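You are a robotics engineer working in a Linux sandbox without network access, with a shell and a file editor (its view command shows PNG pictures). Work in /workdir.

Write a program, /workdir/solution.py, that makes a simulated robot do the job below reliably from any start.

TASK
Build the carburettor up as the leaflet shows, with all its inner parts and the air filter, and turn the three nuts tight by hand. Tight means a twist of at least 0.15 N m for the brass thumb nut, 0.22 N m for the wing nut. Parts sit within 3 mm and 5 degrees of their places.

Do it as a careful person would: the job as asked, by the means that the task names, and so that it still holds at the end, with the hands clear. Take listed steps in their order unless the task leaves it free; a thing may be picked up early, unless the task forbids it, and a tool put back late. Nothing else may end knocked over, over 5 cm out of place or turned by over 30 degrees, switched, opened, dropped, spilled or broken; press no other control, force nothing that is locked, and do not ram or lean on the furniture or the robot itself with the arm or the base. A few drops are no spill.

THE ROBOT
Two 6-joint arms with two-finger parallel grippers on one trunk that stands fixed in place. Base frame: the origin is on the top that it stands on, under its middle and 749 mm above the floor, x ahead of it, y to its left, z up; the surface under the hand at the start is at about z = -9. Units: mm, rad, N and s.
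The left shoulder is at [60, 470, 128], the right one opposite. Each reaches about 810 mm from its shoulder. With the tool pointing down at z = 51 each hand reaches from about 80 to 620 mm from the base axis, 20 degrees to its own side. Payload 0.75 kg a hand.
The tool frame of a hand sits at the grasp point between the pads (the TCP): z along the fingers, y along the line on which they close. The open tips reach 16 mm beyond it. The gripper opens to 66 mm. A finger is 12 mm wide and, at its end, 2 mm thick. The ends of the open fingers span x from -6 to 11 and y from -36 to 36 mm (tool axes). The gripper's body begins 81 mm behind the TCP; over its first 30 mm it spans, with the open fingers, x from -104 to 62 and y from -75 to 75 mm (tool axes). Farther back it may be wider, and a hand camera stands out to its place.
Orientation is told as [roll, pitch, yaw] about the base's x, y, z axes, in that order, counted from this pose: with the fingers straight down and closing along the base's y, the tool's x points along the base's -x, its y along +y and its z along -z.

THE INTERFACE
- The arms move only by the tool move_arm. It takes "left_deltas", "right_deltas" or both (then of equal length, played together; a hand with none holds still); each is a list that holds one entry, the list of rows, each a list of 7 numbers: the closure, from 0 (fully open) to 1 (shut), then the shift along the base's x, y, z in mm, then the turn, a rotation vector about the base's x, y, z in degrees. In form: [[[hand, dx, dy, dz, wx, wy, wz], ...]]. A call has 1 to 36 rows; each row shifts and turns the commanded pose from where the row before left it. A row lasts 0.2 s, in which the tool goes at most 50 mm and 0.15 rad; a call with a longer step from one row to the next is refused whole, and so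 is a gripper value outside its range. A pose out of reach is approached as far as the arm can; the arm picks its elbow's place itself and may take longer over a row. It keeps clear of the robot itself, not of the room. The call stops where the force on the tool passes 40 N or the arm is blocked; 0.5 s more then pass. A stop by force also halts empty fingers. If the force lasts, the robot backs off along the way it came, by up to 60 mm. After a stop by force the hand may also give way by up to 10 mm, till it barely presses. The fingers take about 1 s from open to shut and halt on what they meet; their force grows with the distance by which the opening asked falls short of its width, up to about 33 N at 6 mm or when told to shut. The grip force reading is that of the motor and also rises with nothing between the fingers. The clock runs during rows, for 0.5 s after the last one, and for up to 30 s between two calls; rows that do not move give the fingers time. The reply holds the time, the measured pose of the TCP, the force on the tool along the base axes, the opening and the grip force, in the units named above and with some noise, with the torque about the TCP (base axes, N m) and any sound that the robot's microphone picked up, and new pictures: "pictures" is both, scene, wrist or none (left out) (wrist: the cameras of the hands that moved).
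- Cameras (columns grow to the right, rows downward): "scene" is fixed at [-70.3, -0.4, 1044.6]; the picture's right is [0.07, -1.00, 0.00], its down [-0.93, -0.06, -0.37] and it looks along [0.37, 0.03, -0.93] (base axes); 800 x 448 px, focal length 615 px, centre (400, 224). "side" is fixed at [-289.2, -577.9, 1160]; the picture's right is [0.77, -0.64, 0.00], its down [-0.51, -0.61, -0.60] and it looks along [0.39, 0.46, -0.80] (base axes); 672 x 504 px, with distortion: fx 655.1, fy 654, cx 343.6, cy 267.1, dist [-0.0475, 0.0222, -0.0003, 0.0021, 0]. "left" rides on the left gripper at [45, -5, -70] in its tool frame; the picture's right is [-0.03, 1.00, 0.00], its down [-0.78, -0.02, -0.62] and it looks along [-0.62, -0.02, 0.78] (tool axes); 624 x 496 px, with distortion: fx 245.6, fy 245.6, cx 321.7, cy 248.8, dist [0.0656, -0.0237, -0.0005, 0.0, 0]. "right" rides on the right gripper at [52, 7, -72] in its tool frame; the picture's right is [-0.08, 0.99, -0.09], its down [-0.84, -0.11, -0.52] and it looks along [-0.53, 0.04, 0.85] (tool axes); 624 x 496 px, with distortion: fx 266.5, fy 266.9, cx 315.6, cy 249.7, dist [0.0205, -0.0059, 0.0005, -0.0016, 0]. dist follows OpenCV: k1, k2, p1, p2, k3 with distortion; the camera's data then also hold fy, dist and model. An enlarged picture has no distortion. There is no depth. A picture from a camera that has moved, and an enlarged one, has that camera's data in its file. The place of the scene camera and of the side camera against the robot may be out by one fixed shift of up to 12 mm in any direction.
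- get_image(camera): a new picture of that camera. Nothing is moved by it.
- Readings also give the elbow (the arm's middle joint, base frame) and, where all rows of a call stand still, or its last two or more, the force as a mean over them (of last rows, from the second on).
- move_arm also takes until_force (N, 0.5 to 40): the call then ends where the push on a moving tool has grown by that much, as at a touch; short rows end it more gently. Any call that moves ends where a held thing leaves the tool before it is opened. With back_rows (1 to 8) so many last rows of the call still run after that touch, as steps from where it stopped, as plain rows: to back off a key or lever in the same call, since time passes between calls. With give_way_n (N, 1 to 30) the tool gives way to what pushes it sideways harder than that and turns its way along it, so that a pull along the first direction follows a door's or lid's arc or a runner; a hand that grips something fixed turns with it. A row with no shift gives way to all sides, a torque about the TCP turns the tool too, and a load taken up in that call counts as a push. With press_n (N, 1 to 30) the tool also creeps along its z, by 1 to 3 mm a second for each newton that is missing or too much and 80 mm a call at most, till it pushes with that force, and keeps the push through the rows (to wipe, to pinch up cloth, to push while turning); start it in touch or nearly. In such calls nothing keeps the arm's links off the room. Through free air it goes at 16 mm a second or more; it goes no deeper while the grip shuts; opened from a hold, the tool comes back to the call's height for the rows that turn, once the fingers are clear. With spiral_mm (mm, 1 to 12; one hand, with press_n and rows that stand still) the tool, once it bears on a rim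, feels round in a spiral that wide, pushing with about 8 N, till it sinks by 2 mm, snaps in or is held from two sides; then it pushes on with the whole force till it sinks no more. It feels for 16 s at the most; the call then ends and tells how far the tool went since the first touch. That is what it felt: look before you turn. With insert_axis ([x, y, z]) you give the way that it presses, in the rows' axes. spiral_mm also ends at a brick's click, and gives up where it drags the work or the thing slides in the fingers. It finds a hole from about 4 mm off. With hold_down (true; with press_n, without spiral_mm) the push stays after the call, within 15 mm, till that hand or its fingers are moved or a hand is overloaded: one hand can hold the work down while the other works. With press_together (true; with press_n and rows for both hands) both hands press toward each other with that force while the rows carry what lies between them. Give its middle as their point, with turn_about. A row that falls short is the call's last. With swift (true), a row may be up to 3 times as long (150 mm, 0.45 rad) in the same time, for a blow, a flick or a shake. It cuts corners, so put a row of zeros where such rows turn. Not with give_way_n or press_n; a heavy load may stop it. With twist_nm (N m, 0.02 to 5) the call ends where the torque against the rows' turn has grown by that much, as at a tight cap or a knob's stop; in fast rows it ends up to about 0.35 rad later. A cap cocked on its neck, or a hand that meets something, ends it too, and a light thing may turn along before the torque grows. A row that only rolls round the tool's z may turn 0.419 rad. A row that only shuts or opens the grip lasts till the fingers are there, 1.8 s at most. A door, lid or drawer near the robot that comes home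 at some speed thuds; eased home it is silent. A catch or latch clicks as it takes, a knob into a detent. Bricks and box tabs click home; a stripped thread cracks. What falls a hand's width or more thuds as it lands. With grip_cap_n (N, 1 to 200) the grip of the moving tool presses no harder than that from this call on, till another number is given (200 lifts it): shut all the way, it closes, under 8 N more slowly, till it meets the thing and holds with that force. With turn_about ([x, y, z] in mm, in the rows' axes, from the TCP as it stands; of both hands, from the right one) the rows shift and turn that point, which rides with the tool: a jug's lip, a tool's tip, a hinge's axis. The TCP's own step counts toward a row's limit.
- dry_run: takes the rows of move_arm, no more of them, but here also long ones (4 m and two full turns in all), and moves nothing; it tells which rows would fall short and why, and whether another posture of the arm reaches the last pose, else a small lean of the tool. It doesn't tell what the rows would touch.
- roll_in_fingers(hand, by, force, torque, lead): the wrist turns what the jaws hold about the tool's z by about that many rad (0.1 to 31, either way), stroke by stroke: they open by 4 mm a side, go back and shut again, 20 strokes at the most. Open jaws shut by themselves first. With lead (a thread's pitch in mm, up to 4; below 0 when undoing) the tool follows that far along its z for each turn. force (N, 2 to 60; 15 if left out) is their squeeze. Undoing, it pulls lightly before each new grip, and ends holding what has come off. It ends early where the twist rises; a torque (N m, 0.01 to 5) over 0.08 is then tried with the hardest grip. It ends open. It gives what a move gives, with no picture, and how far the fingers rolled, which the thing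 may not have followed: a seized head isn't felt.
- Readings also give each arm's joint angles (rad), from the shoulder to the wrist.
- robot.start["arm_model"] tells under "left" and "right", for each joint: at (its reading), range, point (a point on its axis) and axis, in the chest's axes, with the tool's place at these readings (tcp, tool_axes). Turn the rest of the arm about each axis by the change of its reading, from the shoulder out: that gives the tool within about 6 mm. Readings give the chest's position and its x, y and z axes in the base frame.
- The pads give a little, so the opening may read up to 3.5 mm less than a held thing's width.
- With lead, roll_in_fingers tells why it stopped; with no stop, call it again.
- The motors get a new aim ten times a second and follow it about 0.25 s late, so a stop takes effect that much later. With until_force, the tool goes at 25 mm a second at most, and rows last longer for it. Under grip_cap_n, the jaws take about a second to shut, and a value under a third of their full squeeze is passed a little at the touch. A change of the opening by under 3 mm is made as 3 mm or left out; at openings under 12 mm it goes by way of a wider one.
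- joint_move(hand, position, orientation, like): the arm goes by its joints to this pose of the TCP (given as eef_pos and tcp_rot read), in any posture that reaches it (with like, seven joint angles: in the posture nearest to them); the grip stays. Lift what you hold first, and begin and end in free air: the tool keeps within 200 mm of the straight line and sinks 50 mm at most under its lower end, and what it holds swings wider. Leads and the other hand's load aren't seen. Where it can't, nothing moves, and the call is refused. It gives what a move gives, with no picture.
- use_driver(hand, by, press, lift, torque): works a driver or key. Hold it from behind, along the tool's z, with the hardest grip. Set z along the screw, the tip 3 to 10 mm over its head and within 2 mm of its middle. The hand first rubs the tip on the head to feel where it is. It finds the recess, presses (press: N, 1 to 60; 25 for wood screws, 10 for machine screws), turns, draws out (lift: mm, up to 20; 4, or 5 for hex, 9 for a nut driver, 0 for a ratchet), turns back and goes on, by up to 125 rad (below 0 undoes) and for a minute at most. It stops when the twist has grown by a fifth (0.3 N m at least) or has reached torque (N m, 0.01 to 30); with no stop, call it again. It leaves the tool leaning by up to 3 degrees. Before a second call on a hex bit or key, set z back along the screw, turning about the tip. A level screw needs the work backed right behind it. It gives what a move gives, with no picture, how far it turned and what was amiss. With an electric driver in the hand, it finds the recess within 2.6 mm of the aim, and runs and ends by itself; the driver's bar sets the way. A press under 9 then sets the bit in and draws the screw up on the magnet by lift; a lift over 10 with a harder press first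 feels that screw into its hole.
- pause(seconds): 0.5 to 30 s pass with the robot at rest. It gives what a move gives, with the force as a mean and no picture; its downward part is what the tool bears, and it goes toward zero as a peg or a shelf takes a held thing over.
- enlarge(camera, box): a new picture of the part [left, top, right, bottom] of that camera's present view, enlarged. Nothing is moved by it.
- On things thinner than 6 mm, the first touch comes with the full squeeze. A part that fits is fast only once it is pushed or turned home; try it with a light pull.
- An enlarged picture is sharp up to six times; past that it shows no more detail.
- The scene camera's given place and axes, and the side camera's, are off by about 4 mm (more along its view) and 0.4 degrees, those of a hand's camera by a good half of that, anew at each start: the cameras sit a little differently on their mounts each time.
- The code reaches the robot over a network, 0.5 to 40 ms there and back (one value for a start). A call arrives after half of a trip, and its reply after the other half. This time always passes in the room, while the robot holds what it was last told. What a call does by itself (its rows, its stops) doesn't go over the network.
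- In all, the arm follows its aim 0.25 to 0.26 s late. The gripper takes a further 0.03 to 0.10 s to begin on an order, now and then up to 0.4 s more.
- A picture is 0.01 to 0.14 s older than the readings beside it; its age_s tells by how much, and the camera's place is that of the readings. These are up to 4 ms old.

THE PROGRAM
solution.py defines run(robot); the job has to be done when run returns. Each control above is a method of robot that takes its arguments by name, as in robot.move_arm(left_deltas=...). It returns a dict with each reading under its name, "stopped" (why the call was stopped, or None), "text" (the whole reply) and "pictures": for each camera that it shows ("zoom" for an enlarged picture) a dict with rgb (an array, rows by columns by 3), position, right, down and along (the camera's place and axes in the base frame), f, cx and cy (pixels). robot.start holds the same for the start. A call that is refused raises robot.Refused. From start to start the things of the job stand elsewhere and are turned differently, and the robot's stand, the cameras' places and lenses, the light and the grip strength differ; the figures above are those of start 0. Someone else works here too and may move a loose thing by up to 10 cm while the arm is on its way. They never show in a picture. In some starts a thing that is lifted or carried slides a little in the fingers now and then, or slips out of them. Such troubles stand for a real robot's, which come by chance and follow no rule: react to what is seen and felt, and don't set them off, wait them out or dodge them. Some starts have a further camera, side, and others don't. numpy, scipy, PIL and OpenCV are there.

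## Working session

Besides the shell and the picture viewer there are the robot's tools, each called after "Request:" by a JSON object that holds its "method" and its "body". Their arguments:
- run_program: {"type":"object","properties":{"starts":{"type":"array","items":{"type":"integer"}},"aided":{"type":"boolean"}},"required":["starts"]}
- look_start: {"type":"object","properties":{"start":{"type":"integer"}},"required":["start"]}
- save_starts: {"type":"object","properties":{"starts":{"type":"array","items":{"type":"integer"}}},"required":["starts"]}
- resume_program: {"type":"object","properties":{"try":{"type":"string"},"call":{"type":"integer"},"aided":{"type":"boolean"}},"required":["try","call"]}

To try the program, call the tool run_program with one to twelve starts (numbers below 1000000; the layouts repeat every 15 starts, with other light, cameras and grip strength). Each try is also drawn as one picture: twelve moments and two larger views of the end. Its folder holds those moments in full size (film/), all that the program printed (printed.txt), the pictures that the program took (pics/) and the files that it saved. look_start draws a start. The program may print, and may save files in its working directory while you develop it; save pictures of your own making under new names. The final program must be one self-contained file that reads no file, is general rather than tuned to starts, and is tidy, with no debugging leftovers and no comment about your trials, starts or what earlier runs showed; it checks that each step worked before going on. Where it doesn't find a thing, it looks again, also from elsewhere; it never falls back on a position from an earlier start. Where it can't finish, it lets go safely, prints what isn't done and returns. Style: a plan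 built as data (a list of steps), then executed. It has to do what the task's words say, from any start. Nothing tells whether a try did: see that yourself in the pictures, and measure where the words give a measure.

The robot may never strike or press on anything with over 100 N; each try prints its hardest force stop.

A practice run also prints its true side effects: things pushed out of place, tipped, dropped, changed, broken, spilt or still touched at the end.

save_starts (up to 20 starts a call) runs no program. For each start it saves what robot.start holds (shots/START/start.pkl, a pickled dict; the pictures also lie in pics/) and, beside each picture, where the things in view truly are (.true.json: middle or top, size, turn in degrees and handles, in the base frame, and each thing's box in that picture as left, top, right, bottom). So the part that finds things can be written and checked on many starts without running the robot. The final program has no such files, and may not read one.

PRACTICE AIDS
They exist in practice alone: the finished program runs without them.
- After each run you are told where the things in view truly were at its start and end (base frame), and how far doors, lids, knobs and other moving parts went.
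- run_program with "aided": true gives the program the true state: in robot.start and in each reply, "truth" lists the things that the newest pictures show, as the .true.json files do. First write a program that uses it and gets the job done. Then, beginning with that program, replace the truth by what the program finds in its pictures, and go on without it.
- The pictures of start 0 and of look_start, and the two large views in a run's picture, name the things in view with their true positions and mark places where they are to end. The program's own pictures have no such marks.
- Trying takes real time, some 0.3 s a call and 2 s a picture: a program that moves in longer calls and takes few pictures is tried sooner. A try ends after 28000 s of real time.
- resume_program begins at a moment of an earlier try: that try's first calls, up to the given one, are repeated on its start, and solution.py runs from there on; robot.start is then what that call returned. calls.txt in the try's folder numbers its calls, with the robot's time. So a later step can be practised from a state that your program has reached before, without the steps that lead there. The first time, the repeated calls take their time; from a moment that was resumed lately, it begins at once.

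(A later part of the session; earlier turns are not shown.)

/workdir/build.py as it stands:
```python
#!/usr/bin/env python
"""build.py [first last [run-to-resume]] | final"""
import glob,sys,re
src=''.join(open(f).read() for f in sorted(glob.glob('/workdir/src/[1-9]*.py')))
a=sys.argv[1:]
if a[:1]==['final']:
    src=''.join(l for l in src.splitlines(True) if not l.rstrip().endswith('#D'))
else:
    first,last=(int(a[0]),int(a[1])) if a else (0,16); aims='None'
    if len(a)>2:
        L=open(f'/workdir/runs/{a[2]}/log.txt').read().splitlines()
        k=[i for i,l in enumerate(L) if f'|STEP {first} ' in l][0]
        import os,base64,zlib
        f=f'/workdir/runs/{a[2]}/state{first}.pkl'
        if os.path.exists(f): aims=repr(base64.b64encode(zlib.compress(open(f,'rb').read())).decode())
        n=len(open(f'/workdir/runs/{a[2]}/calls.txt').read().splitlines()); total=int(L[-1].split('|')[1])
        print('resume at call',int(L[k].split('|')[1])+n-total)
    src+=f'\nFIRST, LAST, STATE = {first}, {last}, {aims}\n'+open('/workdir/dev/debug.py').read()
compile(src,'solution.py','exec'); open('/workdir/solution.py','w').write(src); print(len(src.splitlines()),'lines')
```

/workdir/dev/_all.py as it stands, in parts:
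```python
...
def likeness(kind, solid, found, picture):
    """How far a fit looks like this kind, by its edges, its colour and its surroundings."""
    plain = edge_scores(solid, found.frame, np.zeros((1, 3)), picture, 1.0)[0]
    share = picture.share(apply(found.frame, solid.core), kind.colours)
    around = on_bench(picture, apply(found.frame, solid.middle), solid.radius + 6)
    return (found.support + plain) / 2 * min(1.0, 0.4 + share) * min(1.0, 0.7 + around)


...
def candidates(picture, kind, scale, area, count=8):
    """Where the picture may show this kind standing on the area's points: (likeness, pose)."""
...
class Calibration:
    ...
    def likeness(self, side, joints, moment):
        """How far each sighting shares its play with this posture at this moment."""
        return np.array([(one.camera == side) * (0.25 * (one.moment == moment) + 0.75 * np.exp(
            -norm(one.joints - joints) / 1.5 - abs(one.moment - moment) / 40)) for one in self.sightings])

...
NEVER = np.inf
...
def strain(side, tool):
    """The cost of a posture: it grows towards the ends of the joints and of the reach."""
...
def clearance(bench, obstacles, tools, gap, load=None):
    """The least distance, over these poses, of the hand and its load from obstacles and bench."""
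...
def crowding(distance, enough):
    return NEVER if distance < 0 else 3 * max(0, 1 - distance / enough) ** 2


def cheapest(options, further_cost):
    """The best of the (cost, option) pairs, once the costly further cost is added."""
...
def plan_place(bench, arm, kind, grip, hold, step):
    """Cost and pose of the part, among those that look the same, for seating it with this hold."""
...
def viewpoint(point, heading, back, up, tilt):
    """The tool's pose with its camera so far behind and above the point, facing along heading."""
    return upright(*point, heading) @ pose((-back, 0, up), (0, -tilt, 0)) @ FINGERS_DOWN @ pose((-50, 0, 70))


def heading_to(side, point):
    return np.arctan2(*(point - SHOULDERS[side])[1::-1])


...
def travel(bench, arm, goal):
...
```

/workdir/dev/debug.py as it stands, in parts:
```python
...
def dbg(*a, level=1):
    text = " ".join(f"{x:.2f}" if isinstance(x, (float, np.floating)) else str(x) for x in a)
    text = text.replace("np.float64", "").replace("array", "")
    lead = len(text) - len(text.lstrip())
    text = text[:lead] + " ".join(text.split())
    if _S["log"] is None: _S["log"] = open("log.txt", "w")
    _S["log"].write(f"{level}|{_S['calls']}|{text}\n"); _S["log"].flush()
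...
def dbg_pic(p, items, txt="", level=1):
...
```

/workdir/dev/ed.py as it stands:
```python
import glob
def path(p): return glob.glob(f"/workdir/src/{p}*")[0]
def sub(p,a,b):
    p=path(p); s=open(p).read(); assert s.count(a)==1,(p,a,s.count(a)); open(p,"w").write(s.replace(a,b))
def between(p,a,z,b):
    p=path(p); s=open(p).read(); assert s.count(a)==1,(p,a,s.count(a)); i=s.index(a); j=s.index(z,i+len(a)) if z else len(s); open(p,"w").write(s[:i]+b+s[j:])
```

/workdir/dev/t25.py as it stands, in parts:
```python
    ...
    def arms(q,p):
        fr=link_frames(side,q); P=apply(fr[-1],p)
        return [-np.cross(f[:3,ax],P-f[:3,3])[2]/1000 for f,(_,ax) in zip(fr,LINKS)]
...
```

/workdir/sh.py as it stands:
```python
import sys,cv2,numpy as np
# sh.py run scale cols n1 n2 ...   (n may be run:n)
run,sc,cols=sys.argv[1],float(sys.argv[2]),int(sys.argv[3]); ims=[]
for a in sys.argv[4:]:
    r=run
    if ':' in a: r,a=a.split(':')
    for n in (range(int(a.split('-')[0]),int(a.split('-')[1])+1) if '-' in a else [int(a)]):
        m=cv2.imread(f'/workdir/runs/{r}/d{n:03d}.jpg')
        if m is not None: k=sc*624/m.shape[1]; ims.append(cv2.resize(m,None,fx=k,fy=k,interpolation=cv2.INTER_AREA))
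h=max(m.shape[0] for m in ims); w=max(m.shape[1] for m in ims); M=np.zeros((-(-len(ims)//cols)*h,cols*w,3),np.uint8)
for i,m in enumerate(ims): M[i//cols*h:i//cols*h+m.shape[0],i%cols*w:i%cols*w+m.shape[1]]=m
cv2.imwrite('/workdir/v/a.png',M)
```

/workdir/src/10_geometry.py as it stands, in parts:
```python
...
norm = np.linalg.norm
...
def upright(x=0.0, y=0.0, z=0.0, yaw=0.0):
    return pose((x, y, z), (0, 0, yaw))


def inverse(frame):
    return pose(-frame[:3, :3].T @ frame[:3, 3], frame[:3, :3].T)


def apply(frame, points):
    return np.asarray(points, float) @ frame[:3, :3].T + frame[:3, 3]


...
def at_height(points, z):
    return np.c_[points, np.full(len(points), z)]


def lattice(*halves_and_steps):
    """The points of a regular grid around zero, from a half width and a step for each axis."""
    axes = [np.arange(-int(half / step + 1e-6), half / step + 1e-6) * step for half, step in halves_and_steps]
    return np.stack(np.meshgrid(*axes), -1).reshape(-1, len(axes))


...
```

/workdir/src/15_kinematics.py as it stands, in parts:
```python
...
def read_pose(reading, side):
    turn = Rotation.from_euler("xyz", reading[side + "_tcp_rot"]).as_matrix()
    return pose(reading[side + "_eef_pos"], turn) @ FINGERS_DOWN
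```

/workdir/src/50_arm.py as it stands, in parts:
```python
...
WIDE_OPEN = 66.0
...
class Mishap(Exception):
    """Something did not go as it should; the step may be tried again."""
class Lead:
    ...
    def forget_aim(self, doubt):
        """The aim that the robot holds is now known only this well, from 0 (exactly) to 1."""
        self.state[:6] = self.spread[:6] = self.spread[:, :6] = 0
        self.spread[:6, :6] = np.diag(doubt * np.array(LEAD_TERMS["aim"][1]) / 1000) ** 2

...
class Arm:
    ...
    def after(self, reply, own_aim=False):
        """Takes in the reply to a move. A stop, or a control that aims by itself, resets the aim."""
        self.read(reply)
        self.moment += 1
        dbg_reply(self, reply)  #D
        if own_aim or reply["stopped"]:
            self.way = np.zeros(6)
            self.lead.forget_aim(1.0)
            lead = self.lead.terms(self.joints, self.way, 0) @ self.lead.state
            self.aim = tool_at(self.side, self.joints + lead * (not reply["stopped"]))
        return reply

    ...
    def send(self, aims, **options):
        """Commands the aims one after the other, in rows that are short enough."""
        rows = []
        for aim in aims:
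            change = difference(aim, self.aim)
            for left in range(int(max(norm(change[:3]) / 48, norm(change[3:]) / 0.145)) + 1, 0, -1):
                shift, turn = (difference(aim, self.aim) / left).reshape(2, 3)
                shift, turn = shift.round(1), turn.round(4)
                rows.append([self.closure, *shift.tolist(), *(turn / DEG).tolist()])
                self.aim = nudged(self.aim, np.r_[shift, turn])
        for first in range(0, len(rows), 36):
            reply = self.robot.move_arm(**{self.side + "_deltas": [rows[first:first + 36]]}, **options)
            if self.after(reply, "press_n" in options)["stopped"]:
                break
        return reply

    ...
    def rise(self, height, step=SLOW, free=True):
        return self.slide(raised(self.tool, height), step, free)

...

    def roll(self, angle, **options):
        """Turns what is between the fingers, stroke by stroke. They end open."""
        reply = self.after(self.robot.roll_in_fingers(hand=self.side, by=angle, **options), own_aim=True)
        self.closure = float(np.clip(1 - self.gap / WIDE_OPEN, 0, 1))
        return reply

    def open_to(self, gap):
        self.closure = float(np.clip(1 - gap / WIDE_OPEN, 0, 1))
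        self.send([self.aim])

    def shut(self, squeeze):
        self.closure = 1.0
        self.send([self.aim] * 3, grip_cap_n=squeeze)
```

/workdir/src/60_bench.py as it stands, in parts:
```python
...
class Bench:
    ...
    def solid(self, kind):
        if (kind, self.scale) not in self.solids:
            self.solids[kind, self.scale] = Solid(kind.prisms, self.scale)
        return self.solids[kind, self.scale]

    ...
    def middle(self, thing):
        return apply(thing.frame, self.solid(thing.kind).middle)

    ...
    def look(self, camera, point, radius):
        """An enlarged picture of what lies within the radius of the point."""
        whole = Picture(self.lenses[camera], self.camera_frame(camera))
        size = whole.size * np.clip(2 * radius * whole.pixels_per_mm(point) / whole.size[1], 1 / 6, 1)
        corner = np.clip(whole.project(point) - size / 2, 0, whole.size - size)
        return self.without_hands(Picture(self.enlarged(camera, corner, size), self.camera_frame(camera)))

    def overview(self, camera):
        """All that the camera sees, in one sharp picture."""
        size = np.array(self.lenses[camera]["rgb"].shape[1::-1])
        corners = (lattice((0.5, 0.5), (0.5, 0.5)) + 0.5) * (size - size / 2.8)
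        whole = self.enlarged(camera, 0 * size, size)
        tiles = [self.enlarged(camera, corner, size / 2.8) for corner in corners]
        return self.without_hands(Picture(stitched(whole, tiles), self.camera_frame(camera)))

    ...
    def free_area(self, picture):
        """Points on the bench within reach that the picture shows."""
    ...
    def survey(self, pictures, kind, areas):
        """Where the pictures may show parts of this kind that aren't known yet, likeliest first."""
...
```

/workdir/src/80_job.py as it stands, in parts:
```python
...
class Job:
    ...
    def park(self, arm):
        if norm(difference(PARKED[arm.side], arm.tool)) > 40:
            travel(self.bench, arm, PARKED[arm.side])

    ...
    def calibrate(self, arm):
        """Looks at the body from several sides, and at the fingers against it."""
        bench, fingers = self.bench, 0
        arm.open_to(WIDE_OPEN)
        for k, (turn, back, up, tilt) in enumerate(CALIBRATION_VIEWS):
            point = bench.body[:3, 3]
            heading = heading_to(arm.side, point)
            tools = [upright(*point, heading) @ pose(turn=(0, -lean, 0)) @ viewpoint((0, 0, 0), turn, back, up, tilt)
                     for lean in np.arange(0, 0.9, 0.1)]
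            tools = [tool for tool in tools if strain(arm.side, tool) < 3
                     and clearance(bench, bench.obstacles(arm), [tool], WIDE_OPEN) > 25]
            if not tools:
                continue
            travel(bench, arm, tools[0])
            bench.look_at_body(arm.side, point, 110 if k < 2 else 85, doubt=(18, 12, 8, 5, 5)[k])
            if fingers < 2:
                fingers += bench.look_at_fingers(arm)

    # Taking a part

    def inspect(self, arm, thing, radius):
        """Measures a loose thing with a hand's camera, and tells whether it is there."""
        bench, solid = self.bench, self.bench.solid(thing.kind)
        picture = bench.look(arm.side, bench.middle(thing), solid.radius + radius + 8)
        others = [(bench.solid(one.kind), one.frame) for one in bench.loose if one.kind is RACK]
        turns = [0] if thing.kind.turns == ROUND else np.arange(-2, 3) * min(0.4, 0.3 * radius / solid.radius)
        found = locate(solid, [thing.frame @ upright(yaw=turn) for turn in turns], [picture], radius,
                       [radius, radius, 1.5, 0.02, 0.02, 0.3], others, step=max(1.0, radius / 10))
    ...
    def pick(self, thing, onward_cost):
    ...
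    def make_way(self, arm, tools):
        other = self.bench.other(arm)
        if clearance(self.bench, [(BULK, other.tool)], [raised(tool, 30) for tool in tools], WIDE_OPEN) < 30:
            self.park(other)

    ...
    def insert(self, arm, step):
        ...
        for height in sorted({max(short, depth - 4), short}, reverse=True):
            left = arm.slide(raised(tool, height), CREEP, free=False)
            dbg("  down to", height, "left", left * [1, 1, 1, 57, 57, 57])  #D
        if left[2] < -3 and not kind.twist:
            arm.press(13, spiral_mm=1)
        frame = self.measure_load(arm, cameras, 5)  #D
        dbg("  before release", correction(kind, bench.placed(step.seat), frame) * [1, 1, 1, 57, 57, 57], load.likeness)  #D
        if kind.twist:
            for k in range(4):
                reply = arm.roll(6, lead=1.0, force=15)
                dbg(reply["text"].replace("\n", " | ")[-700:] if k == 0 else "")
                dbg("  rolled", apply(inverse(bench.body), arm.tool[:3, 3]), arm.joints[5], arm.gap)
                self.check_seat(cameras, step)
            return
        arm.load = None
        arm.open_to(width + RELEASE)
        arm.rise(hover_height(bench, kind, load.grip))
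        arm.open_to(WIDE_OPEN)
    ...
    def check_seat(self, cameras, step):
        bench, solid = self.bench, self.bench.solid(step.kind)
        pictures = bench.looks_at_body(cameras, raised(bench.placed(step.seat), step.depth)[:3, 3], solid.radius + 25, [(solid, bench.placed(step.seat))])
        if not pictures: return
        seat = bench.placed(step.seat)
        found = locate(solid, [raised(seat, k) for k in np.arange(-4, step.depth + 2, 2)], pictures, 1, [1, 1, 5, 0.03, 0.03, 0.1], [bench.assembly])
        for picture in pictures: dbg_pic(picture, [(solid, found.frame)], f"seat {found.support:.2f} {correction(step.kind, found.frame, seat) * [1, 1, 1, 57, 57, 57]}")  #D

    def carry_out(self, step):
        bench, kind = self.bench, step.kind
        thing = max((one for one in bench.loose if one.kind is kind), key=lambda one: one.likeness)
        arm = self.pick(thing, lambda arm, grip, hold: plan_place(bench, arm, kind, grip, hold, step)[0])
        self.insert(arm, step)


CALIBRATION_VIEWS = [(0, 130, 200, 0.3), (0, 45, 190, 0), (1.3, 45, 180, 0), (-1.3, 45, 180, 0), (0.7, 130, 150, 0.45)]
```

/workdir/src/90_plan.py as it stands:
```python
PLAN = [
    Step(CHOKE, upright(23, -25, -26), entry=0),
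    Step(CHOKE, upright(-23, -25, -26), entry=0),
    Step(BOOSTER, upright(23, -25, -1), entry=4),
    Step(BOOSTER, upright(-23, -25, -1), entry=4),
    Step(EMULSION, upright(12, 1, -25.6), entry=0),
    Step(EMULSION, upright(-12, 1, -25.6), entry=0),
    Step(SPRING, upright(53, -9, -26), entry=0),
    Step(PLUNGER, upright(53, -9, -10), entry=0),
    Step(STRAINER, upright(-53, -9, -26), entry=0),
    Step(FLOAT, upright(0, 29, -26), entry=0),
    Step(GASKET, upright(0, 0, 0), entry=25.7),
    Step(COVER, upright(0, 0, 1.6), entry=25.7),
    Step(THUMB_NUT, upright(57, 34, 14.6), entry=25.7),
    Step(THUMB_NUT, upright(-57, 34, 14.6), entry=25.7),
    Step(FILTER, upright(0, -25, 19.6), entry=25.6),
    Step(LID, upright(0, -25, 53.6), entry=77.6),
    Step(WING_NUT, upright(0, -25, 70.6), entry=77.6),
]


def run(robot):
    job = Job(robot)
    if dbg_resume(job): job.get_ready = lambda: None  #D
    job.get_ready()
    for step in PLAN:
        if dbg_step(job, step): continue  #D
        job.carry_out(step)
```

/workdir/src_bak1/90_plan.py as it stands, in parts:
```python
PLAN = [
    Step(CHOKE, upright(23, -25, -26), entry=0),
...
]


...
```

Request:
{"method": "resume_program", "body": {"try": "014_start0", "call": 322, "aided": true}}

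```text
start 0: the program ran to its end; ended at 462 s after 5 calls; force stops 0; side effects: none; picture: runs/017_start0/film.png
truly, at the start (base frame, mm): brass emulsion tube middle [250.0, 320.0, 13.0], turned -96.0 degrees; brass emulsion tube middle [246.0, 284.0, 13.0], turned -96.0 degrees; pump spring middle [242.0, 246.0, 3.0], turned -96.0 degrees; pump plunger middle [239.0, 209.0, 5.0], turned -96.0 degrees; fuel strainer middle [256.0, 412.0, 9.0], turned -95.0 degrees; grey choke tube middle [326.0, 205.0, 6.0], turned -94.0 degrees; grey choke tube middle [323.0, 267.0, 6.0], turned -100.0 degrees; booster venturi middle [333.0, 342.0, -2.0], turned -91.0 degrees; booster venturi middle [368.0, 430.0, -2.0], turned -94.0 degrees; brass float middle [421.0, 176.0, 6.0], turned -69.0 degrees; green gasket middle [228.0, -121.0, 2.0], turned -96.0 degrees; top cover middle [166.0, -316.0, 28.0], turned -118.0 degrees; filter element middle [445.0, 308.0, 10.0], turned -109.0 degrees; filter lid middle [408.0, -123.0, -1.0], turned -79.0 degrees; brass thumb nut middle [423.0, -258.0, 0.0], turned -90.0 degrees; brass thumb nut middle [378.0, -329.0, 0.0], turned -124.0 degrees
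truly, at the end (base frame, mm): brass emulsion tube middle [277.0, 48.0, 55.0], turned -37.0 degrees; brass emulsion tube middle [279.0, 72.0, 55.0], turned -65.0 degrees; pump spring middle [262.0, 8.0, 44.0], turned -110.0 degrees; pump plunger middle [239.0, 209.0, 5.0], turned -96.0 degrees; fuel strainer middle [256.0, 412.0, 9.0], turned -95.0 degrees; grey choke tube middle [249.0, 40.0, 51.0], turned -112.0 degrees; grey choke tube middle [254.0, 85.0, 51.0], turned -140.0 degrees; booster venturi middle [254.0, 85.0, 69.0], turned 144.0 degrees; booster venturi middle [250.0, 40.0, 69.0], turned -95.0 degrees; brass float middle [421.0, 176.0, 6.0], turned -69.0 degrees; green gasket middle [228.0, -121.0, 2.0], turned -96.0 degrees; top cover middle [166.0, -316.0, 28.0], turned -118.0 degrees; filter element middle [445.0, 308.0, 10.0], turned -109.0 degrees; filter lid middle [408.0, -123.0, -1.0], turned -79.0 degrees; brass thumb nut middle [423.0, -258.0, 0.0], turned -90.0 degrees; brass thumb nut middle [378.0, -329.0, 0.0], turned -124.0 degrees
Traceback (most recent call last):
  File "solution.py", line 1807, in run
    try: _run(robot)
         ~~~~^^^^^^^
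  File "solution.py", line 1719, in run
    if dbg_step(job, step): continue  #D
       ~~~~~~~~^^^^^^^^^^^
  File "solution.py", line 1788, in dbg_step
    dbg_save(job, f"state{k}.pkl")
    ~~~~~~~~^^^^^^^^^^^^^^^^^^^^^^
  File "solution.py", line 1772, in dbg_save
    with open(name, "wb") as f: P(f).dump(job.__dict__)
                                ~~~~~~~~~^^^^^^^^^^^^^^
AttributeError: Can't get local object 'run.<locals>.<lambda>'
```

```bash
cd /workdir && W=175 ./lg 017_start0 3 7 7 | grep -v "pic.*body\|pic.*load" | tail -14; W=150 ./lg 017_start0 1 8 11 | grep "seat\|release\|STEP"; W=800 ./lg 017_start0 1 12
```

```text
5|STEP 7 pump plunger t=0 cpu=0
5|CRASH Traceback (most recent call last): File "solution.py", line 1807, in run try: _run(robot) ~~~~^^^^^^^ File "solution.py", line 1719, in run if dbg_step(job, step): con
5|END t=0 cpu=0
```

```bash
cd /workdir && sed -i 's/job.get_ready = lambda: None/Job.get_ready = lambda self: None/' src/90_plan.py && ./build.py 7 12 014_start0
```

```text
resume at call 322
1809 lines
```

Request:
{"method": "resume_program", "body": {"try": "014_start0", "call": 322, "aided": true}}

```text
start 0: the program ran to its end; ended at 809 s after 219 calls; force stops 0; side effects: none; picture: runs/018_start0/film.png
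truly, at the start (base frame, mm): brass emulsion tube middle [250.0, 320.0, 13.0], turned -96.0 degrees; brass emulsion tube middle [246.0, 284.0, 13.0], turned -96.0 degrees; pump spring middle [242.0, 246.0, 3.0], turned -96.0 degrees; pump plunger middle [239.0, 209.0, 5.0], turned -96.0 degrees; fuel strainer middle [256.0, 412.0, 9.0], turned -95.0 degrees; grey choke tube middle [326.0, 205.0, 6.0], turned -94.0 degrees; grey choke tube middle [323.0, 267.0, 6.0], turned -100.0 degrees; booster venturi middle [333.0, 342.0, -2.0], turned -91.0 degrees; booster venturi middle [368.0, 430.0, -2.0], turned -94.0 degrees; brass float middle [421.0, 176.0, 6.0], turned -69.0 degrees; green gasket middle [228.0, -121.0, 2.0], turned -96.0 degrees; top cover middle [166.0, -316.0, 28.0], turned -118.0 degrees; filter element middle [445.0, 308.0, 10.0], turned -109.0 degrees; filter lid middle [408.0, -123.0, -1.0], turned -79.0 degrees; brass thumb nut middle [423.0, -258.0, 0.0], turned -90.0 degrees; brass thumb nut middle [378.0, -329.0, 0.0], turned -124.0 degrees
truly, at the end (base frame, mm): brass emulsion tube middle [277.0, 48.0, 55.0], turned -37.0 degrees; brass emulsion tube middle [279.0, 72.0, 55.0], turned -65.0 degrees; pump plunger middle [263.0, 8.0, 63.0], turned -113.0 degrees; fuel strainer middle [274.0, 113.0, 54.0], turned -175.0 degrees; grey choke tube middle [249.0, 40.0, 51.0], turned -112.0 degrees; grey choke tube middle [254.0, 85.0, 51.0], turned -140.0 degrees; booster venturi middle [254.0, 85.0, 69.0], turned 144.0 degrees; booster venturi middle [250.0, 40.0, 69.0], turned -95.0 degrees; brass float middle [306.0, 55.0, 52.0], turned -96.0 degrees; green gasket middle [276.0, 60.0, 63.0], turned -96.0 degrees; top cover middle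 [259.0, 62.0, 102.0], turned -95.0 degrees; filter element middle [445.0, 308.0, 10.0], turned -109.0 degrees; filter lid middle [408.0, -123.0, -1.0], turned -79.0 degrees; brass thumb nut middle [445.0, -317.0, 0.0], turned -99.0 degrees; brass thumb nut middle [378.0, -329.0, 0.0], turned -124.0 degrees; wing nut middle [172.0, 327.0, -1.0], turned -128.0 degrees
Traceback (most recent call last):
  File "solution.py", line 1807, in run
    try: _run(robot)
         ~~~~^^^^^^^
  File "solution.py", line 1720, in run
    job.carry_out(step)
    ~~~~~~~~~~~~~^^^^^^
  File "solution.py", line 1688, in carry_out
    arm = self.pick(thing, lambda arm, grip, hold: plan_place(bench, arm, kind, grip, hold, step)[0])
  File "solution.py", line 1569, in pick
    raise Mishap(f"the {kind.name} is not where it was")
<run_path>.Mishap: the thumb nut is not where it was
```

```bash
cd /workdir && R=018_start0; W=175 ./lg $R 3 7 7 | grep -v "pic.*body\|pic.*load" | tail -14; W=150 ./lg $R 1 8 11 | grep "seat\|release\|STEP"; W=800 ./lg $R 1 12
```

```text
37|    reply l F [0.4, -4.7, 9.0] T [0.21, 0.13, 0.03] gap 10.30 33.50
37|   follow l 4 miss [ 0.57 -1.29 4.45] q [ 0.03 5.8 5.16 -0.16 -1.03 1.54] way [ 1. 1. 1. 0. -1. -1.] aim [-0.01 -0.02 0.04 0.07 -0.09 -0.01]
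37|  down to 0.00 left [-0.45 1.34 -4.49 0.52 0.24 -0.05]
38|    reply l F [-0.7, 0.2, 16.4] T [0.31, 0.18, 0.04] gap 10.30 32.90
38|    TEXT None ['the left tool went since the first touch: [0.5, -1.0, -5.5]']
38|  pressed 13 {'spiral_mm': 1} [266.48 1.39 80.43]
39|    reply l F [-1.8, 2.8, 2.4] T [0.03, -0.03, -0.01] gap 10.30 33.30
41|  before release [-0.16 0.49 -0.14 -0.39 -0.55 0. ] 0.85
42|    reply l F [0.5, 0.5, 0.1] T [0.07, 0.04, 0.02] gap 20.40 0.00
43|    reply l F [-0.6, 0.6, -3.4] T [-0.26, -0.12, 0.02] gap 20.40 0.10
43|   follow l 5 miss [ -0.97 2.85 -12.52] q [ -0.01 -21.76 -5.23 -0.98 -6.19 1.94] way [ 0. -1. -1. 0. 1. 1.] aim [0. 0. 0. 0. 0. 0.]
44|    reply l F [1.9, -3.6, -3.4] T [-0.02, 0.0, -0.01] gap 66.00 0.10
46|  pic 25 seat 0.79 [ 0.3 -0.49 0.16 0.5 -0.06 0. ]
46|  pic 26 seat 0.79 [ 0.3 -0.49 0.16 0.5 -0.06 0. ]
46|STEP 8 fuel strainer t=540 cpu=8
77|  before release [-0.51 -0.31 -0.82 -1.87 1.46 0. ] 0.76
82|  pic 47 seat 0.75 [-0.11 0.33 0.06 0.23 0.93 0. ]
82|  pic 48 seat 0.75 [-0.11 0.33 0.06 0.23 0.93 0. ]
82|STEP 9 float t=593 cpu=14
125|  before release [ -0.13 -0.08 -15.8 -0.69 2.12 -0.19] 0.61
130|  pic 77 seat 0.61 [-0.25 -1.22 1.07 0.93 -0.99 1.04]
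130|  pic 78 seat 0.61 [-0.25 -1.22 1.07 0.93 -0.99 1.04]
130|STEP 10 gasket t=664 cpu=23
156|  before release [ -0.61 -0.23 -22.57 0.07 0.2 -0.03] 0.84
161|  pic 95 seat 0.79 [-0.36 0.03 -0.27 0.32 0.4 0.21]
161|  pic 96 seat 0.79 [-0.36 0.03 -0.27 0.32 0.4 0.21]
161|STEP 11 top cover t=713 cpu=30
209|  before release [-0.11 -0.01 -1.95 0.18 -0.07 -0.57] 0.70
214|  pic 129 seat 0.77 [ 0.05 0.08 -1.72 0.45 0.53 0.56]
214|  pic 130 seat 0.77 [ 0.05 0.08 -1.72 0.45 0.53 0.56]
214|STEP 12 thumb nut t=799 cpu=45
214|  plan thumb nut 1.04 right [ 0.52 0.39 0.2 -0. 0.98 0. ] tilt 0.29
216|  pic 131 inspect thumb nut 0.61 [ 0.12 -1.85 -1.29 0.43 -0.85 0.84]
219|  pic 132 inspect thumb nut 0.00 [0. 0. 0. 0. 0. 0.]
219|CRASH Traceback (most recent call last): File "solution.py", line 1807, in run try: _run(robot) ~~~~^^^^^^^ File "solution.py", line 1720, in run job.carry_out(step) ~~~~~~~~~~~~~^^^^^^ File "solution.py", line 1688, in carry_out arm = self.pick(thing, lambda arm, grip, hold: plan_place(bench, arm, kind, grip, hold, step)[0]) File "solution.py", line 1569, in pick raise Mishap(f"the {kind.name} is not where it was") <run_path>.Mishap: the thumb nut is not where it was
219|END t=809 cpu=46
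```

```bash
cd /workdir && ls runs | tail -3 && PYTHONPATH=dev python - <<'E'
from ed import *
between('50',"        if own_aim or reply","        return reply",'''        if own_aim or reply["stopped"]:
            self.aim, self.way = read_pose(reply, self.side), np.zeros(6)
            self.lead.forget_aim(1.0 if own_aim else 0.5)
''')
sub('80','''    # Taking a part
''','''    # Searching

    def hover(self, point, distance, turn=0.0):
        """Brings a free hand's camera to look down at the point from this far. Returns that arm."""
        bench = self.bench
        options = [(arm, viewpoint(point, heading_to(arm.side, point) + turn + extra,
                                   distance * np.sin(0.38 + tilt), distance * np.cos(0.38 + tilt), tilt),
                    4 * abs(tilt) + abs(extra))
                   for arm in bench.arms.values() if not arm.load
                   for extra in (0, 0.7, -0.7, 1.5, -1.5, 2.4, -2.4) for tilt in (0, 0.25, 0.5, -0.3)]
        obstacles = {arm: bench.obstacles(arm)[:-1] for arm in bench.arms.values()}
        cost, best = cheapest(
            [(cost + strain(arm.side, tool), (arm, tool)) for arm, tool, cost in options],
            lambda one: crowding(clearance(bench, obstacles[one[0]], [one[1]], WIDE_OPEN) - 15, 20))
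        if cost == NEVER:
            return None
        arm, tool = best
        arm.closure = 0.0
        self.make_way(arm, [tool])
        travel(bench, arm, tool)
        return arm

    def views(self, near):
        """Pictures to search in: around the point, from the fixed cameras, then all over the bench."""
        bench = self.bench
        near = np.r_[near[:2], bench.level]
        sweep = sorted(at_height(lattice((150, 150), (450, 150)) + (270, 0), bench.level),
                       key=lambda point: norm(point - near))
        for point, turn in [(near, 0), (near, 1.2), (None, 0)] + [(point, 0) for point in sweep]:
            if point is None:
                for arm in bench.arms.values():
                    self.park(arm)
                yield [bench.overview(camera) for camera in bench.fixed]
            elif arm := self.hover(point, 270, turn):
                yield [bench.look(arm.side, point, 140)]

    def confirm(self, thing):
        """Looks closely at what may be a part, and corrects its pose and likeness."""
        bench, radius = self.bench, self.bench.solid(thing.kind).radius
        point = bench.middle(thing)
        arm = self.hover(point, 160 + radius) or self.hover(point, 270)
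        if not arm:
            return False
        picture = bench.look(arm.side, point, radius + 45)
        area = at_height(lattice((25, 1.5), (25, 1.5)) + point[:2], bench.level)
        thing.likeness, thing.frame = max(candidates(picture, thing.kind, bench.scale, area, 3),
                                          key=itemgetter(0), default=(0, thing.frame))
        dbg_pic(picture, [(bench.solid(thing.kind), thing.frame)], f"confirm {thing.kind.name} {thing.likeness:.2f} {thing.frame[:3, 3]}")  #D
        return thing.likeness > 0.45

    def search(self, kind, near):
        bench = self.bench
        for pictures in self.views(near):
            found = bench.survey(pictures, kind, [bench.free_area(picture) for picture in pictures])
            for picture in pictures: dbg_pic(picture, [(bench.solid(kind), t.frame) for t in found], f"search {[round(t.likeness, 2) for t in found]}")  #D
            for thing in found[:3]:
                if self.confirm(thing):
                    bench.loose.append(thing)
                    return thing
        raise Mishap(f"the {kind.name} is nowhere to be seen")

    # Taking a part
''')
between('80',"    def carry_out(","\n\nCALIBRATION_VIEWS",'''    def carry_out(self, step):
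        bench, kind = self.bench, step.kind
        thing = max((one for one in bench.loose if one.kind is kind), key=lambda one: one.likeness)
        for k in range(2):
            try:
                arm = self.pick(thing, lambda arm, grip, hold: plan_place(bench, arm, kind, grip, hold, step)[0])
                break
            except Mishap:
                bench.loose.remove(thing)
                thing = self.search(kind, thing.frame[:3, 3])
        self.insert(arm, step)
''')
E
./build.py 12 12 018_start0
```

```text
016_start0
017_start0
018_start0
resume at call 536
1874 lines
```

Request:
{"method": "resume_program", "body": {"try": "018_start0", "call": 536, "aided": true}}

```text
start 0: the program ran to its end; ended at 960 s after 78 calls; force stops 0; side effects: the hand isn't clear of cb nut; picture: runs/019_start0/film.png
truly, at the start (base frame, mm): brass emulsion tube middle [250.0, 320.0, 13.0], turned -96.0 degrees; brass emulsion tube middle [246.0, 284.0, 13.0], turned -96.0 degrees; pump spring middle [242.0, 246.0, 3.0], turned -96.0 degrees; pump plunger middle [239.0, 209.0, 5.0], turned -96.0 degrees; fuel strainer middle [256.0, 412.0, 9.0], turned -95.0 degrees; grey choke tube middle [326.0, 205.0, 6.0], turned -94.0 degrees; grey choke tube middle [323.0, 267.0, 6.0], turned -100.0 degrees; booster venturi middle [333.0, 342.0, -2.0], turned -91.0 degrees; booster venturi middle [368.0, 430.0, -2.0], turned -94.0 degrees; brass float middle [421.0, 176.0, 6.0], turned -69.0 degrees; green gasket middle [228.0, -121.0, 2.0], turned -96.0 degrees; top cover middle [166.0, -316.0, 28.0], turned -118.0 degrees; filter element middle [445.0, 308.0, 10.0], turned -109.0 degrees; filter lid middle [408.0, -123.0, -1.0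], turned -79.0 degrees; brass thumb nut middle [423.0, -258.0, 0.0], turned -90.0 degrees; brass thumb nut middle [378.0, -329.0, 0.0], turned -124.0 degrees
truly, at the end (base frame, mm): grey choke tube middle [249.0, 40.0, 51.0], turned -112.0 degrees; booster venturi middle [254.0, 85.0, 69.0], turned 144.0 degrees; booster venturi middle [250.0, 40.0, 69.0], turned -95.0 degrees; green gasket middle [276.0, 60.0, 63.0], turned -96.0 degrees; top cover middle [259.0, 62.0, 102.0], turned -95.0 degrees; filter element middle [445.0, 308.0, 10.0], turned -109.0 degrees; filter lid middle [408.0, -123.0, -1.0], turned -79.0 degrees; brass thumb nut middle [305.0, 0.0, 91.0], turned 74.0 degrees; brass thumb nut middle [378.0, -329.0, 0.0], turned -124.0 degrees; wing nut middle [172.0, 327.0, -1.0], turned -128.0 degrees; leaflet middle [655.0, 40.0, 130.0], turned -94.0 degrees
```

```bash
cd /workdir && R=$(ls runs | tail -1); echo $R; W=800 ./lg $R 1 12
```

```text
019_start0
5|STEP 12 thumb nut t=0 cpu=1
5|  plan thumb nut 1.04 right [ 0.52 0.39 0.2 -0. 0.98 0. ] tilt 0.29
7|  pic 1 inspect thumb nut 0.56 [ 0.3 -2.14 -1.2 0.42 -1.15 0.92]
11|  pic 2 inspect thumb nut 0.00 [0. 0. 0. 0. 0. 0.]
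13|  pic 3 search [(0.74), (0.41), (0.31)]
15|  pic 4 confirm thumb nut 0.62 [ 446.22 -322.47 -9.8 ]
15|  plan thumb nut 1.04 right [0.36 0.37 0.23 0. 0.96 0.1 ] tilt 0.40
17|  pic 5 inspect thumb nut 0.59 [ 0.06 0.23 0.05 -0.35 -0.99 -1.6 ]
20|  pic 6 inspect thumb nut 0.60 [-0.05 0.88 -1.57 0.3 -0.22 1.56]
24|  shut 17.30 of 19.30
30|  line up [ -2.09 -2.7 -11.22 1.4 2.33 0. ] support 0.61
35|  line up [-0.62 -0.1 0.05 0.18 -1.05 0. ] support 0.53
39|  line up [ 0.69 0.27 0.79 -1.92 -0.1 0. ] support 0.53
41|  surprise right 32.33
42|  line up [-0.86 -0.4 -0.62 -0.53 1.33 0. ] support 0.63
49|  line up [ 1.34 -0.14 -0.42 0.42 -1.02 0. ] support 0.57
56|  line up [-0.65 0.31 -0.7 0.27 -0.39 0. ] support 0.59
62|  line up [-0.42 -0.16 -1.21 -0.53 0.12 0. ] support 0.60
63|  down to 7.04 left [ 0.46 0.52 0.19 0.28 -0.16 -0.24]
64|  down to 0.00 left [ 0.41 0.55 -6.55 -0.21 0.15 -0.04]
66|  before release [ 0.32 0.6 -6.86 -2.43 1.68 0. ] 0.56
67|    TEXT the grip shut on nothing ['fingers rolled: 4.294', 'strokes: 5', 'stopped: the grip shut on nothing']
67|e: [0.12, 0.11, -0.03] | left_finger_gap: 66.0 | left_grasp_force: 0.0 | left_joint angles: [1.1, -0.534, 0.0, 2.351, -0.033, 0.731, -0.002] | left_elbow: [13.9, 560.0, 417.1] | right_eef_pos: [302.1, -4.9, 124.3] | right_tcp_rot: [-0.086, 0.039, -1.497] | right_force: [-4.8, -8.5, -2.8] | right_mean force: [-4.38, -8.18, -2.94] | right_ft_torque: [0.18, -0.09, 0.02] | right_finger_gap: 0.0 | right_grasp_force: 23.3 | right_joint angles: [1.056, 0.642, 0.0, 0.96, 0.093, 1.555, 2.55] | right_elbow: [172.0, -272.0, 333.0] | chest position: [0.1, 0.2, 127.9] | chest axes: [[1.0, 0.0, 0.0], [0.0, 1.0, 0.0], [0.0, 0.0, 1.0]] | fingers rolled: 4.294 | strokes: 5 | stopped: the grip shut on nothing
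67|  rolled [57.28 32.73 55.67] 2.55 0.00
69|  pic 41 seat 0.53 [-0.23 -0.62 6.31 0.73 0.92 0. ]
69|  pic 42 seat 0.53 [-0.23 -0.62 6.31 0.73 0.92 0. ]
70|    TEXT the jaws are shut, and hold nothing ['fingers rolled: 0.0', 'strokes: 0', 'stopped: the jaws are shut, and hold nothing']
70|
70|  rolled [57.43 33.19 55.19] 2.55 0.00
72|  pic 45 seat 0.55 [-0.14 -0.56 6.27 0.8 0.71 0. ]
72|  pic 46 seat 0.55 [-0.14 -0.56 6.27 0.8 0.71 0. ]
73|    TEXT the jaws are shut, and hold nothing ['fingers rolled: 0.0', 'strokes: 0', 'stopped: the jaws are shut, and hold nothing']
73|
73|  rolled [57.08 32.96 55.7 ] 2.55 0.00
75|  pic 49 seat 0.56 [-0.17 -0.6 6.27 1.14 0.91 0. ]
75|  pic 50 seat 0.56 [-0.17 -0.6 6.27 1.14 0.91 0. ]
76|    TEXT the jaws are shut, and hold nothing ['fingers rolled: 0.0', 'strokes: 0', 'stopped: the jaws are shut, and hold nothing']
76|
76|  rolled [56.94 32.85 56.13] 2.55 0.00
78|  pic 53 seat 0.57 [-0.16 -0.49 6.34 1.25 0.67 0. ]
78|  pic 54 seat 0.57 [-0.16 -0.49 6.34 1.25 0.67 0. ]
78|STEP 13 thumb nut t=959 cpu=25
78|END t=959 cpu=25
```

```bash
cd /workdir && PYTHONPATH=dev python - <<'E'
from ed import *
sub('50','''            for left in range(int(max(norm(change[:3]) / 48, norm(change[3:]) / 0.145)) + 1, 0, -1):
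''','''            rolls = norm(change[:3]) < 0.04 and norm(np.cross(change[3:], aim[:3, 2])) < 0.001
            for left in range(int(max(norm(change[:3]) / 48, norm(change[3:]) / (0.4 if rolls else 0.145))) + 1, 0, -1):
''')
between('50',"    def roll(self","    def open_to(",'''    def roll(self, angle, step=0.39, **options):
        """Turns the tool about its own axis. Returns the torque that opposes a clockwise turn."""
        turns = np.linspace(0, angle, int(abs(angle) / step) + 2)[1:]
        reply = self.send([self.aim @ upright(yaw=turn) for turn in turns], **options)
        return -self.tool[:3, 2] @ reply[self.side + "_ft_torque"], reply["stopped"]

''')
between('80',"            for k in range(4):\n","            return\n",'''            def say(t): dbg("  " + t, apply(inverse(bench.body), apply(arm.tool, (0, 0, 16))), "q6 %.3f" % arm.joints[5], arm.gap, r)
            for k in range(14):
                r = arm.roll(2.7 - arm.joints[5], 0.2, twist_nm=0.12); say("rolled")
                if r[1]: break
                arm.open_to(width + 14)
                r = arm.roll(-5.4); say("back")
                if k % 3 == 0: self.check_seat(cameras, step)
                arm.shut(200)
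            arm.open_to(width + 14)
            r = arm.roll(-1 - arm.joints[5]); say("back")
            self.check_seat(cameras, step)
            arm.shut(200)
            for k in range(16):
                r = arm.roll(0.06 if k < 10 else 0.2, 0.07); say("step")
            arm.open_to(width + 14)
            self.check_seat(cameras, step)
            arm.rise(40)
''')
E
./build.py 12 12 018_start0
```

```text
resume at call 536
1887 lines
```

Request:
{"method": "resume_program", "body": {"try": "018_start0", "call": 536, "aided": true}}

```text
start 0: the program ran to its end; ended at 1012 s after 125 calls; force stops 1, the hardest at 42 N; side effects: none; picture: runs/020_start0/film.png
truly, at the start (base frame, mm): brass emulsion tube middle [250.0, 320.0, 13.0], turned -96.0 degrees; brass emulsion tube middle [246.0, 284.0, 13.0], turned -96.0 degrees; pump spring middle [242.0, 246.0, 3.0], turned -96.0 degrees; pump plunger middle [239.0, 209.0, 5.0], turned -96.0 degrees; fuel strainer middle [256.0, 412.0, 9.0], turned -95.0 degrees; grey choke tube middle [326.0, 205.0, 6.0], turned -94.0 degrees; grey choke tube middle [323.0, 267.0, 6.0], turned -100.0 degrees; booster venturi middle [333.0, 342.0, -2.0], turned -91.0 degrees; booster venturi middle [368.0, 430.0, -2.0], turned -94.0 degrees; brass float middle [421.0, 176.0, 6.0], turned -69.0 degrees; green gasket middle [228.0, -121.0, 2.0], turned -96.0 degrees; top cover middle [166.0, -316.0, 28.0], turned -118.0 degrees; filter element middle [445.0, 308.0, 10.0], turned -109.0 degrees; filter lid middle [408.0, -123.0, -1.0], turned -79.0 degrees; brass thumb nut middle [423.0, -258.0, 0.0], turned -90.0 degrees; brass thumb nut middle [378.0, -329.0, 0.0], turned -124.0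 degrees
truly, at the end (base frame, mm): pump plunger middle [263.0, 8.0, 63.0], turned -113.0 degrees; grey choke tube middle [249.0, 40.0, 51.0], turned -112.0 degrees; grey choke tube middle [254.0, 85.0, 51.0], turned -140.0 degrees; booster venturi middle [254.0, 85.0, 69.0], turned 144.0 degrees; booster venturi middle [250.0, 40.0, 69.0], turned -95.0 degrees; green gasket middle [276.0, 60.0, 63.0], turned -96.0 degrees; top cover middle [258.0, 62.0, 102.0], turned -96.0 degrees; filter element middle [445.0, 308.0, 10.0], turned -109.0 degrees; filter lid middle [408.0, -123.0, -1.0], turned -79.0 degrees; brass thumb nut middle [305.0, 0.0, 85.0], turned -10.0 degrees; brass thumb nut middle [378.0, -329.0, 0.0], turned -124.0 degrees; wing nut middle [172.0, 327.0, -1.0], turned -128.0 degrees; leaflet middle [655.0, 40.0, 130.0], turned -94.0 degrees
```

```bash
cd /workdir && R=$(ls runs | tail -1); echo $R; W=300 ./lg $R 1 12 | sed -n '/down to 0/,$p' | sed -E 's/([0-9]\.[0-9]{3})[0-9]+/\1/g' | awk '!/pic.*seat/ || (n++%2)'
```

```text
020_start0
59|  down to 0.00 left [ 0.34 0.13 -6.29 -0.31 0.1 0.03]
61|  before release [ 0.64 0.76 -6.83 -1.64 0.9 0. ] 0.55
62|  rolled [57.95 33.53 27.7 ] q6 2.687 17.30 ((0.032), None)
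64|  back [57.07 35.31 18.11] q6 -2.678 33.40 ((0.049), None)
66|  pic 34 seat 0.57 [-0.7 -0.5 6.27 -1.13 1.82 0. ]
68|  rolled [55.46 32.85 17.2 ] q6 2.686 17.30 ((0.009), None)
70|  back [57. 36.3 17.09] q6 -2.687 33.40 ((0.000), None)
72|  rolled [55.68 33.34 15.96] q6 2.688 17.30 ((0.039), None)
74|  back [57.53 36.69 17.69] q6 -2.689 33.40 ((0.049), None)
76|  rolled [55.78 33.21 16.31] q6 2.688 17.30 ((0.067), None)
78|  back [56.33 35.92 18.52] q6 -2.688 33.40 ((-0.001), None)
80|  pic 38 seat 0.55 [0.76 0. 3.8 0.25 1.59 0. ]
82|  rolled [55.31 33.1 16.28] q6 2.690 17.50 ((0.039), None)
84|  back [56.92 36.84 17.93] q6 -2.692 33.60 ((0.019), None)
86|  rolled [55.2 33.2 16.98] q6 2.690 17.30 ((0.039), None)
88|  back [56.99 36.77 18.26] q6 -2.685 33.40 ((0.009), None)
90|  rolled [54.98 33.19 17.29] q6 2.689 17.30 ((0.048), None)
92|  back [57.15 36.46 18.13] q6 -2.688 33.40 ((0.029), None)
94|  pic 42 seat 0.63 [ 1.11 -0.48 1.37 0.2 1.22 0. ]
96|  rolled [55.23 33.17 17.32] q6 2.688 17.50 ((0.069), None)
98|  back [57.72 36.66 18.17] q6 -2.686 33.60 ((-5.890e-05), None)
100|    TEXT stopped in row 10 (right hand): the torque grew by the amount asked; the commanded pose is now the measured one ['stopped in row 10 (right hand): the torque grew by the amount asked; the commanded pose is now the measured one']
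100|  rolled [58.31 34.37 17.97] q6 -0.945 17.50 ((-0.121), 'stopped in row 10 (right hand): the torque grew by the amount asked; the commanded pose is now the measured one')
102|  back [58.19 34.47 17.76] q6 -1.000 33.60 ((-0.019), None)
104|  pic 46 seat 0.62 [ 1.16 -1.47 -0.12 0.82 -0.1 0. ]
106|  step [57.84 34.44 17.5 ] q6 -0.964 17.30 ((0.208), None)
107|  step [57.94 34.37 17.47] q6 -0.907 17.50 ((0.272), None)
108|  step [57.92 34.37 17.5 ] q6 -0.852 17.50 ((0.289), None)
109|  step [58.23 34.39 17.53] q6 -0.790 17.50 ((0.291), None)
110|  step [58.33 34.41 17.57] q6 -0.728 17.80 ((0.349), None)
111|  step [58.86 34.45 17.5 ] q6 -0.670 18.00 ((0.349), None)
112|  step [59.29 34.41 17.44] q6 -0.609 18.20 ((0.290), None)
113|  step [60.16 34.42 17.3 ] q6 -0.538 18.20 ((0.226), None)
114|  step [60.75 34.16 17.41] q6 -0.466 18.00 ((0.027), None)
115|  step [60.99 33.88 17.73] q6 -0.412 18.00 ((0.149), None)
116|  step [62.78 32.67 17.54] q6 -0.212 17.00 ((0.102), None)
117|  step [63.34 31.66 17.7 ] q6 -0.014 16.80 ((0.272), None)
118|  step [63.95 29.87 17.76] q6 0.186 16.30 ((0.179), None)
119|  step [64.23 27.37 17.75] q6 0.406 14.40 ((-0.073), None)
120|  step [63.97 24.87 18. ] q6 0.600 13.20 ((0.096), None)
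121|    TEXT stopped in row 3 (right hand): the force on the tool passed its limit at 42 N (the readings are from after the stop); the commanded pose is now the measured one ['stops so far: 1, the hardest at 42 N', 'stopped in row 3 (right hand): the force on the tool passed its limit at 42 N (the r
121|  step [65.72 19. 18.7 ] q6 0.811 0.00 ((0.005), 'stopped in row 3 (right hand): the force on the tool passed its limit at 42 N (the readings are from after the stop); the commanded pose is now the measured one')
124|  pic 50 seat 0.52 [ 0.26 -0.79 0.22 0.61 -1.29 0. ]
125|STEP 13 thumb nut t=1012 cpu=23
125|END t=1012 cpu=23
```

```bash
cd /workdir && W=120 ./lg 020_start0 2 12 | grep "pic\|line up" | sed -n '7,32p'; python sh.py 020_start0 0.8 3 13 14 18 47 48 50
```

```text
30|  pic 7 right body 0.61 [-0.22 -0.26 -0.8 0.42 0.32 0.27]
31|  pic 8 left body 0.59 [-0.02 -0.8 -1.84 -0.11 0.46 -0.15]
31|  pic 9 load 0.53 [-0.75 -1.32 2.11 -2.44 0.39 0.08]
31|  pic 10 load 0.53 [-0.75 -1.32 2.11 -2.44 0.39 0.08]
31|  line up [ 0.67 0.72 -11.67 2.37 -0.25 0. ] support 0.53
37|  pic 11 right body 0.61 [-0.03 0.59 -1.2 -0.1 -0.01 0.19]
38|  pic 12 left body 0.58 [-0.2 -0.45 -1.79 -0.09 0.49 -0.15]
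38|  pic 13 load 0.54 [ 0.89 0.05 -0.64 1.81 -1.26 0.05]
38|  pic 14 load 0.54 [ 0.89 0.05 -0.64 1.81 -1.26 0.05]
38|  line up [-1.47 0.36 0.8 -1.64 1.43 0. ] support 0.54
44|  pic 15 right body 0.59 [-0.1 0.12 -0.72 -0.09 -0.12 0.2 ]
45|  pic 16 left body 0.58 [-0.2 -0.55 -1.88 -0.09 0.51 -0.11]
45|  pic 17 load 0.52 [-0.93 -0.02 0.47 -0.37 2.53 0.02]
45|  pic 18 load 0.52 [-0.93 -0.02 0.47 -0.37 2.53 0.02]
45|  line up [ 0.88 -0.51 -2.07 0.09 -2.52 0. ] support 0.52
49|  pic 19 right body 0.62 [ 0.34 0.45 -1.93 -0.23 -0.15 0.15]
50|  pic 20 left body 0.58 [-0.05 -0.82 -2.06 -0.09 0.48 -0.15]
50|  pic 21 load 0.56 [ 1. 0.22 -0.73 0.55 -2.06 0.02]
50|  pic 22 load 0.56 [ 1. 0.22 -0.73 0.55 -2.06 0.02]
50|  line up [-0.95 -0.17 0.94 -0.53 2.04 0. ] support 0.56
56|  pic 23 right body 0.63 [-0.24 0.28 -1.3 -0.31 -0.1 0.23]
57|  pic 24 left body 0.58 [-0.23 -0.49 -2.05 -0.11 0.51 -0.12]
57|  pic 25 load 0.50 [-0.07 0.17 -0.32 0.31 -0.23 0.01]
57|  pic 26 load 0.50 [-0.07 0.17 -0.32 0.31 -0.23 0.01]
57|  line up [ 0.17 0.38 1.28 -0.07 0.02 0. ] support 0.50
60|  pic 27 right body 0.64 [ 0.07 0.61 -1.38 -0.31 0.19 0.24]
```

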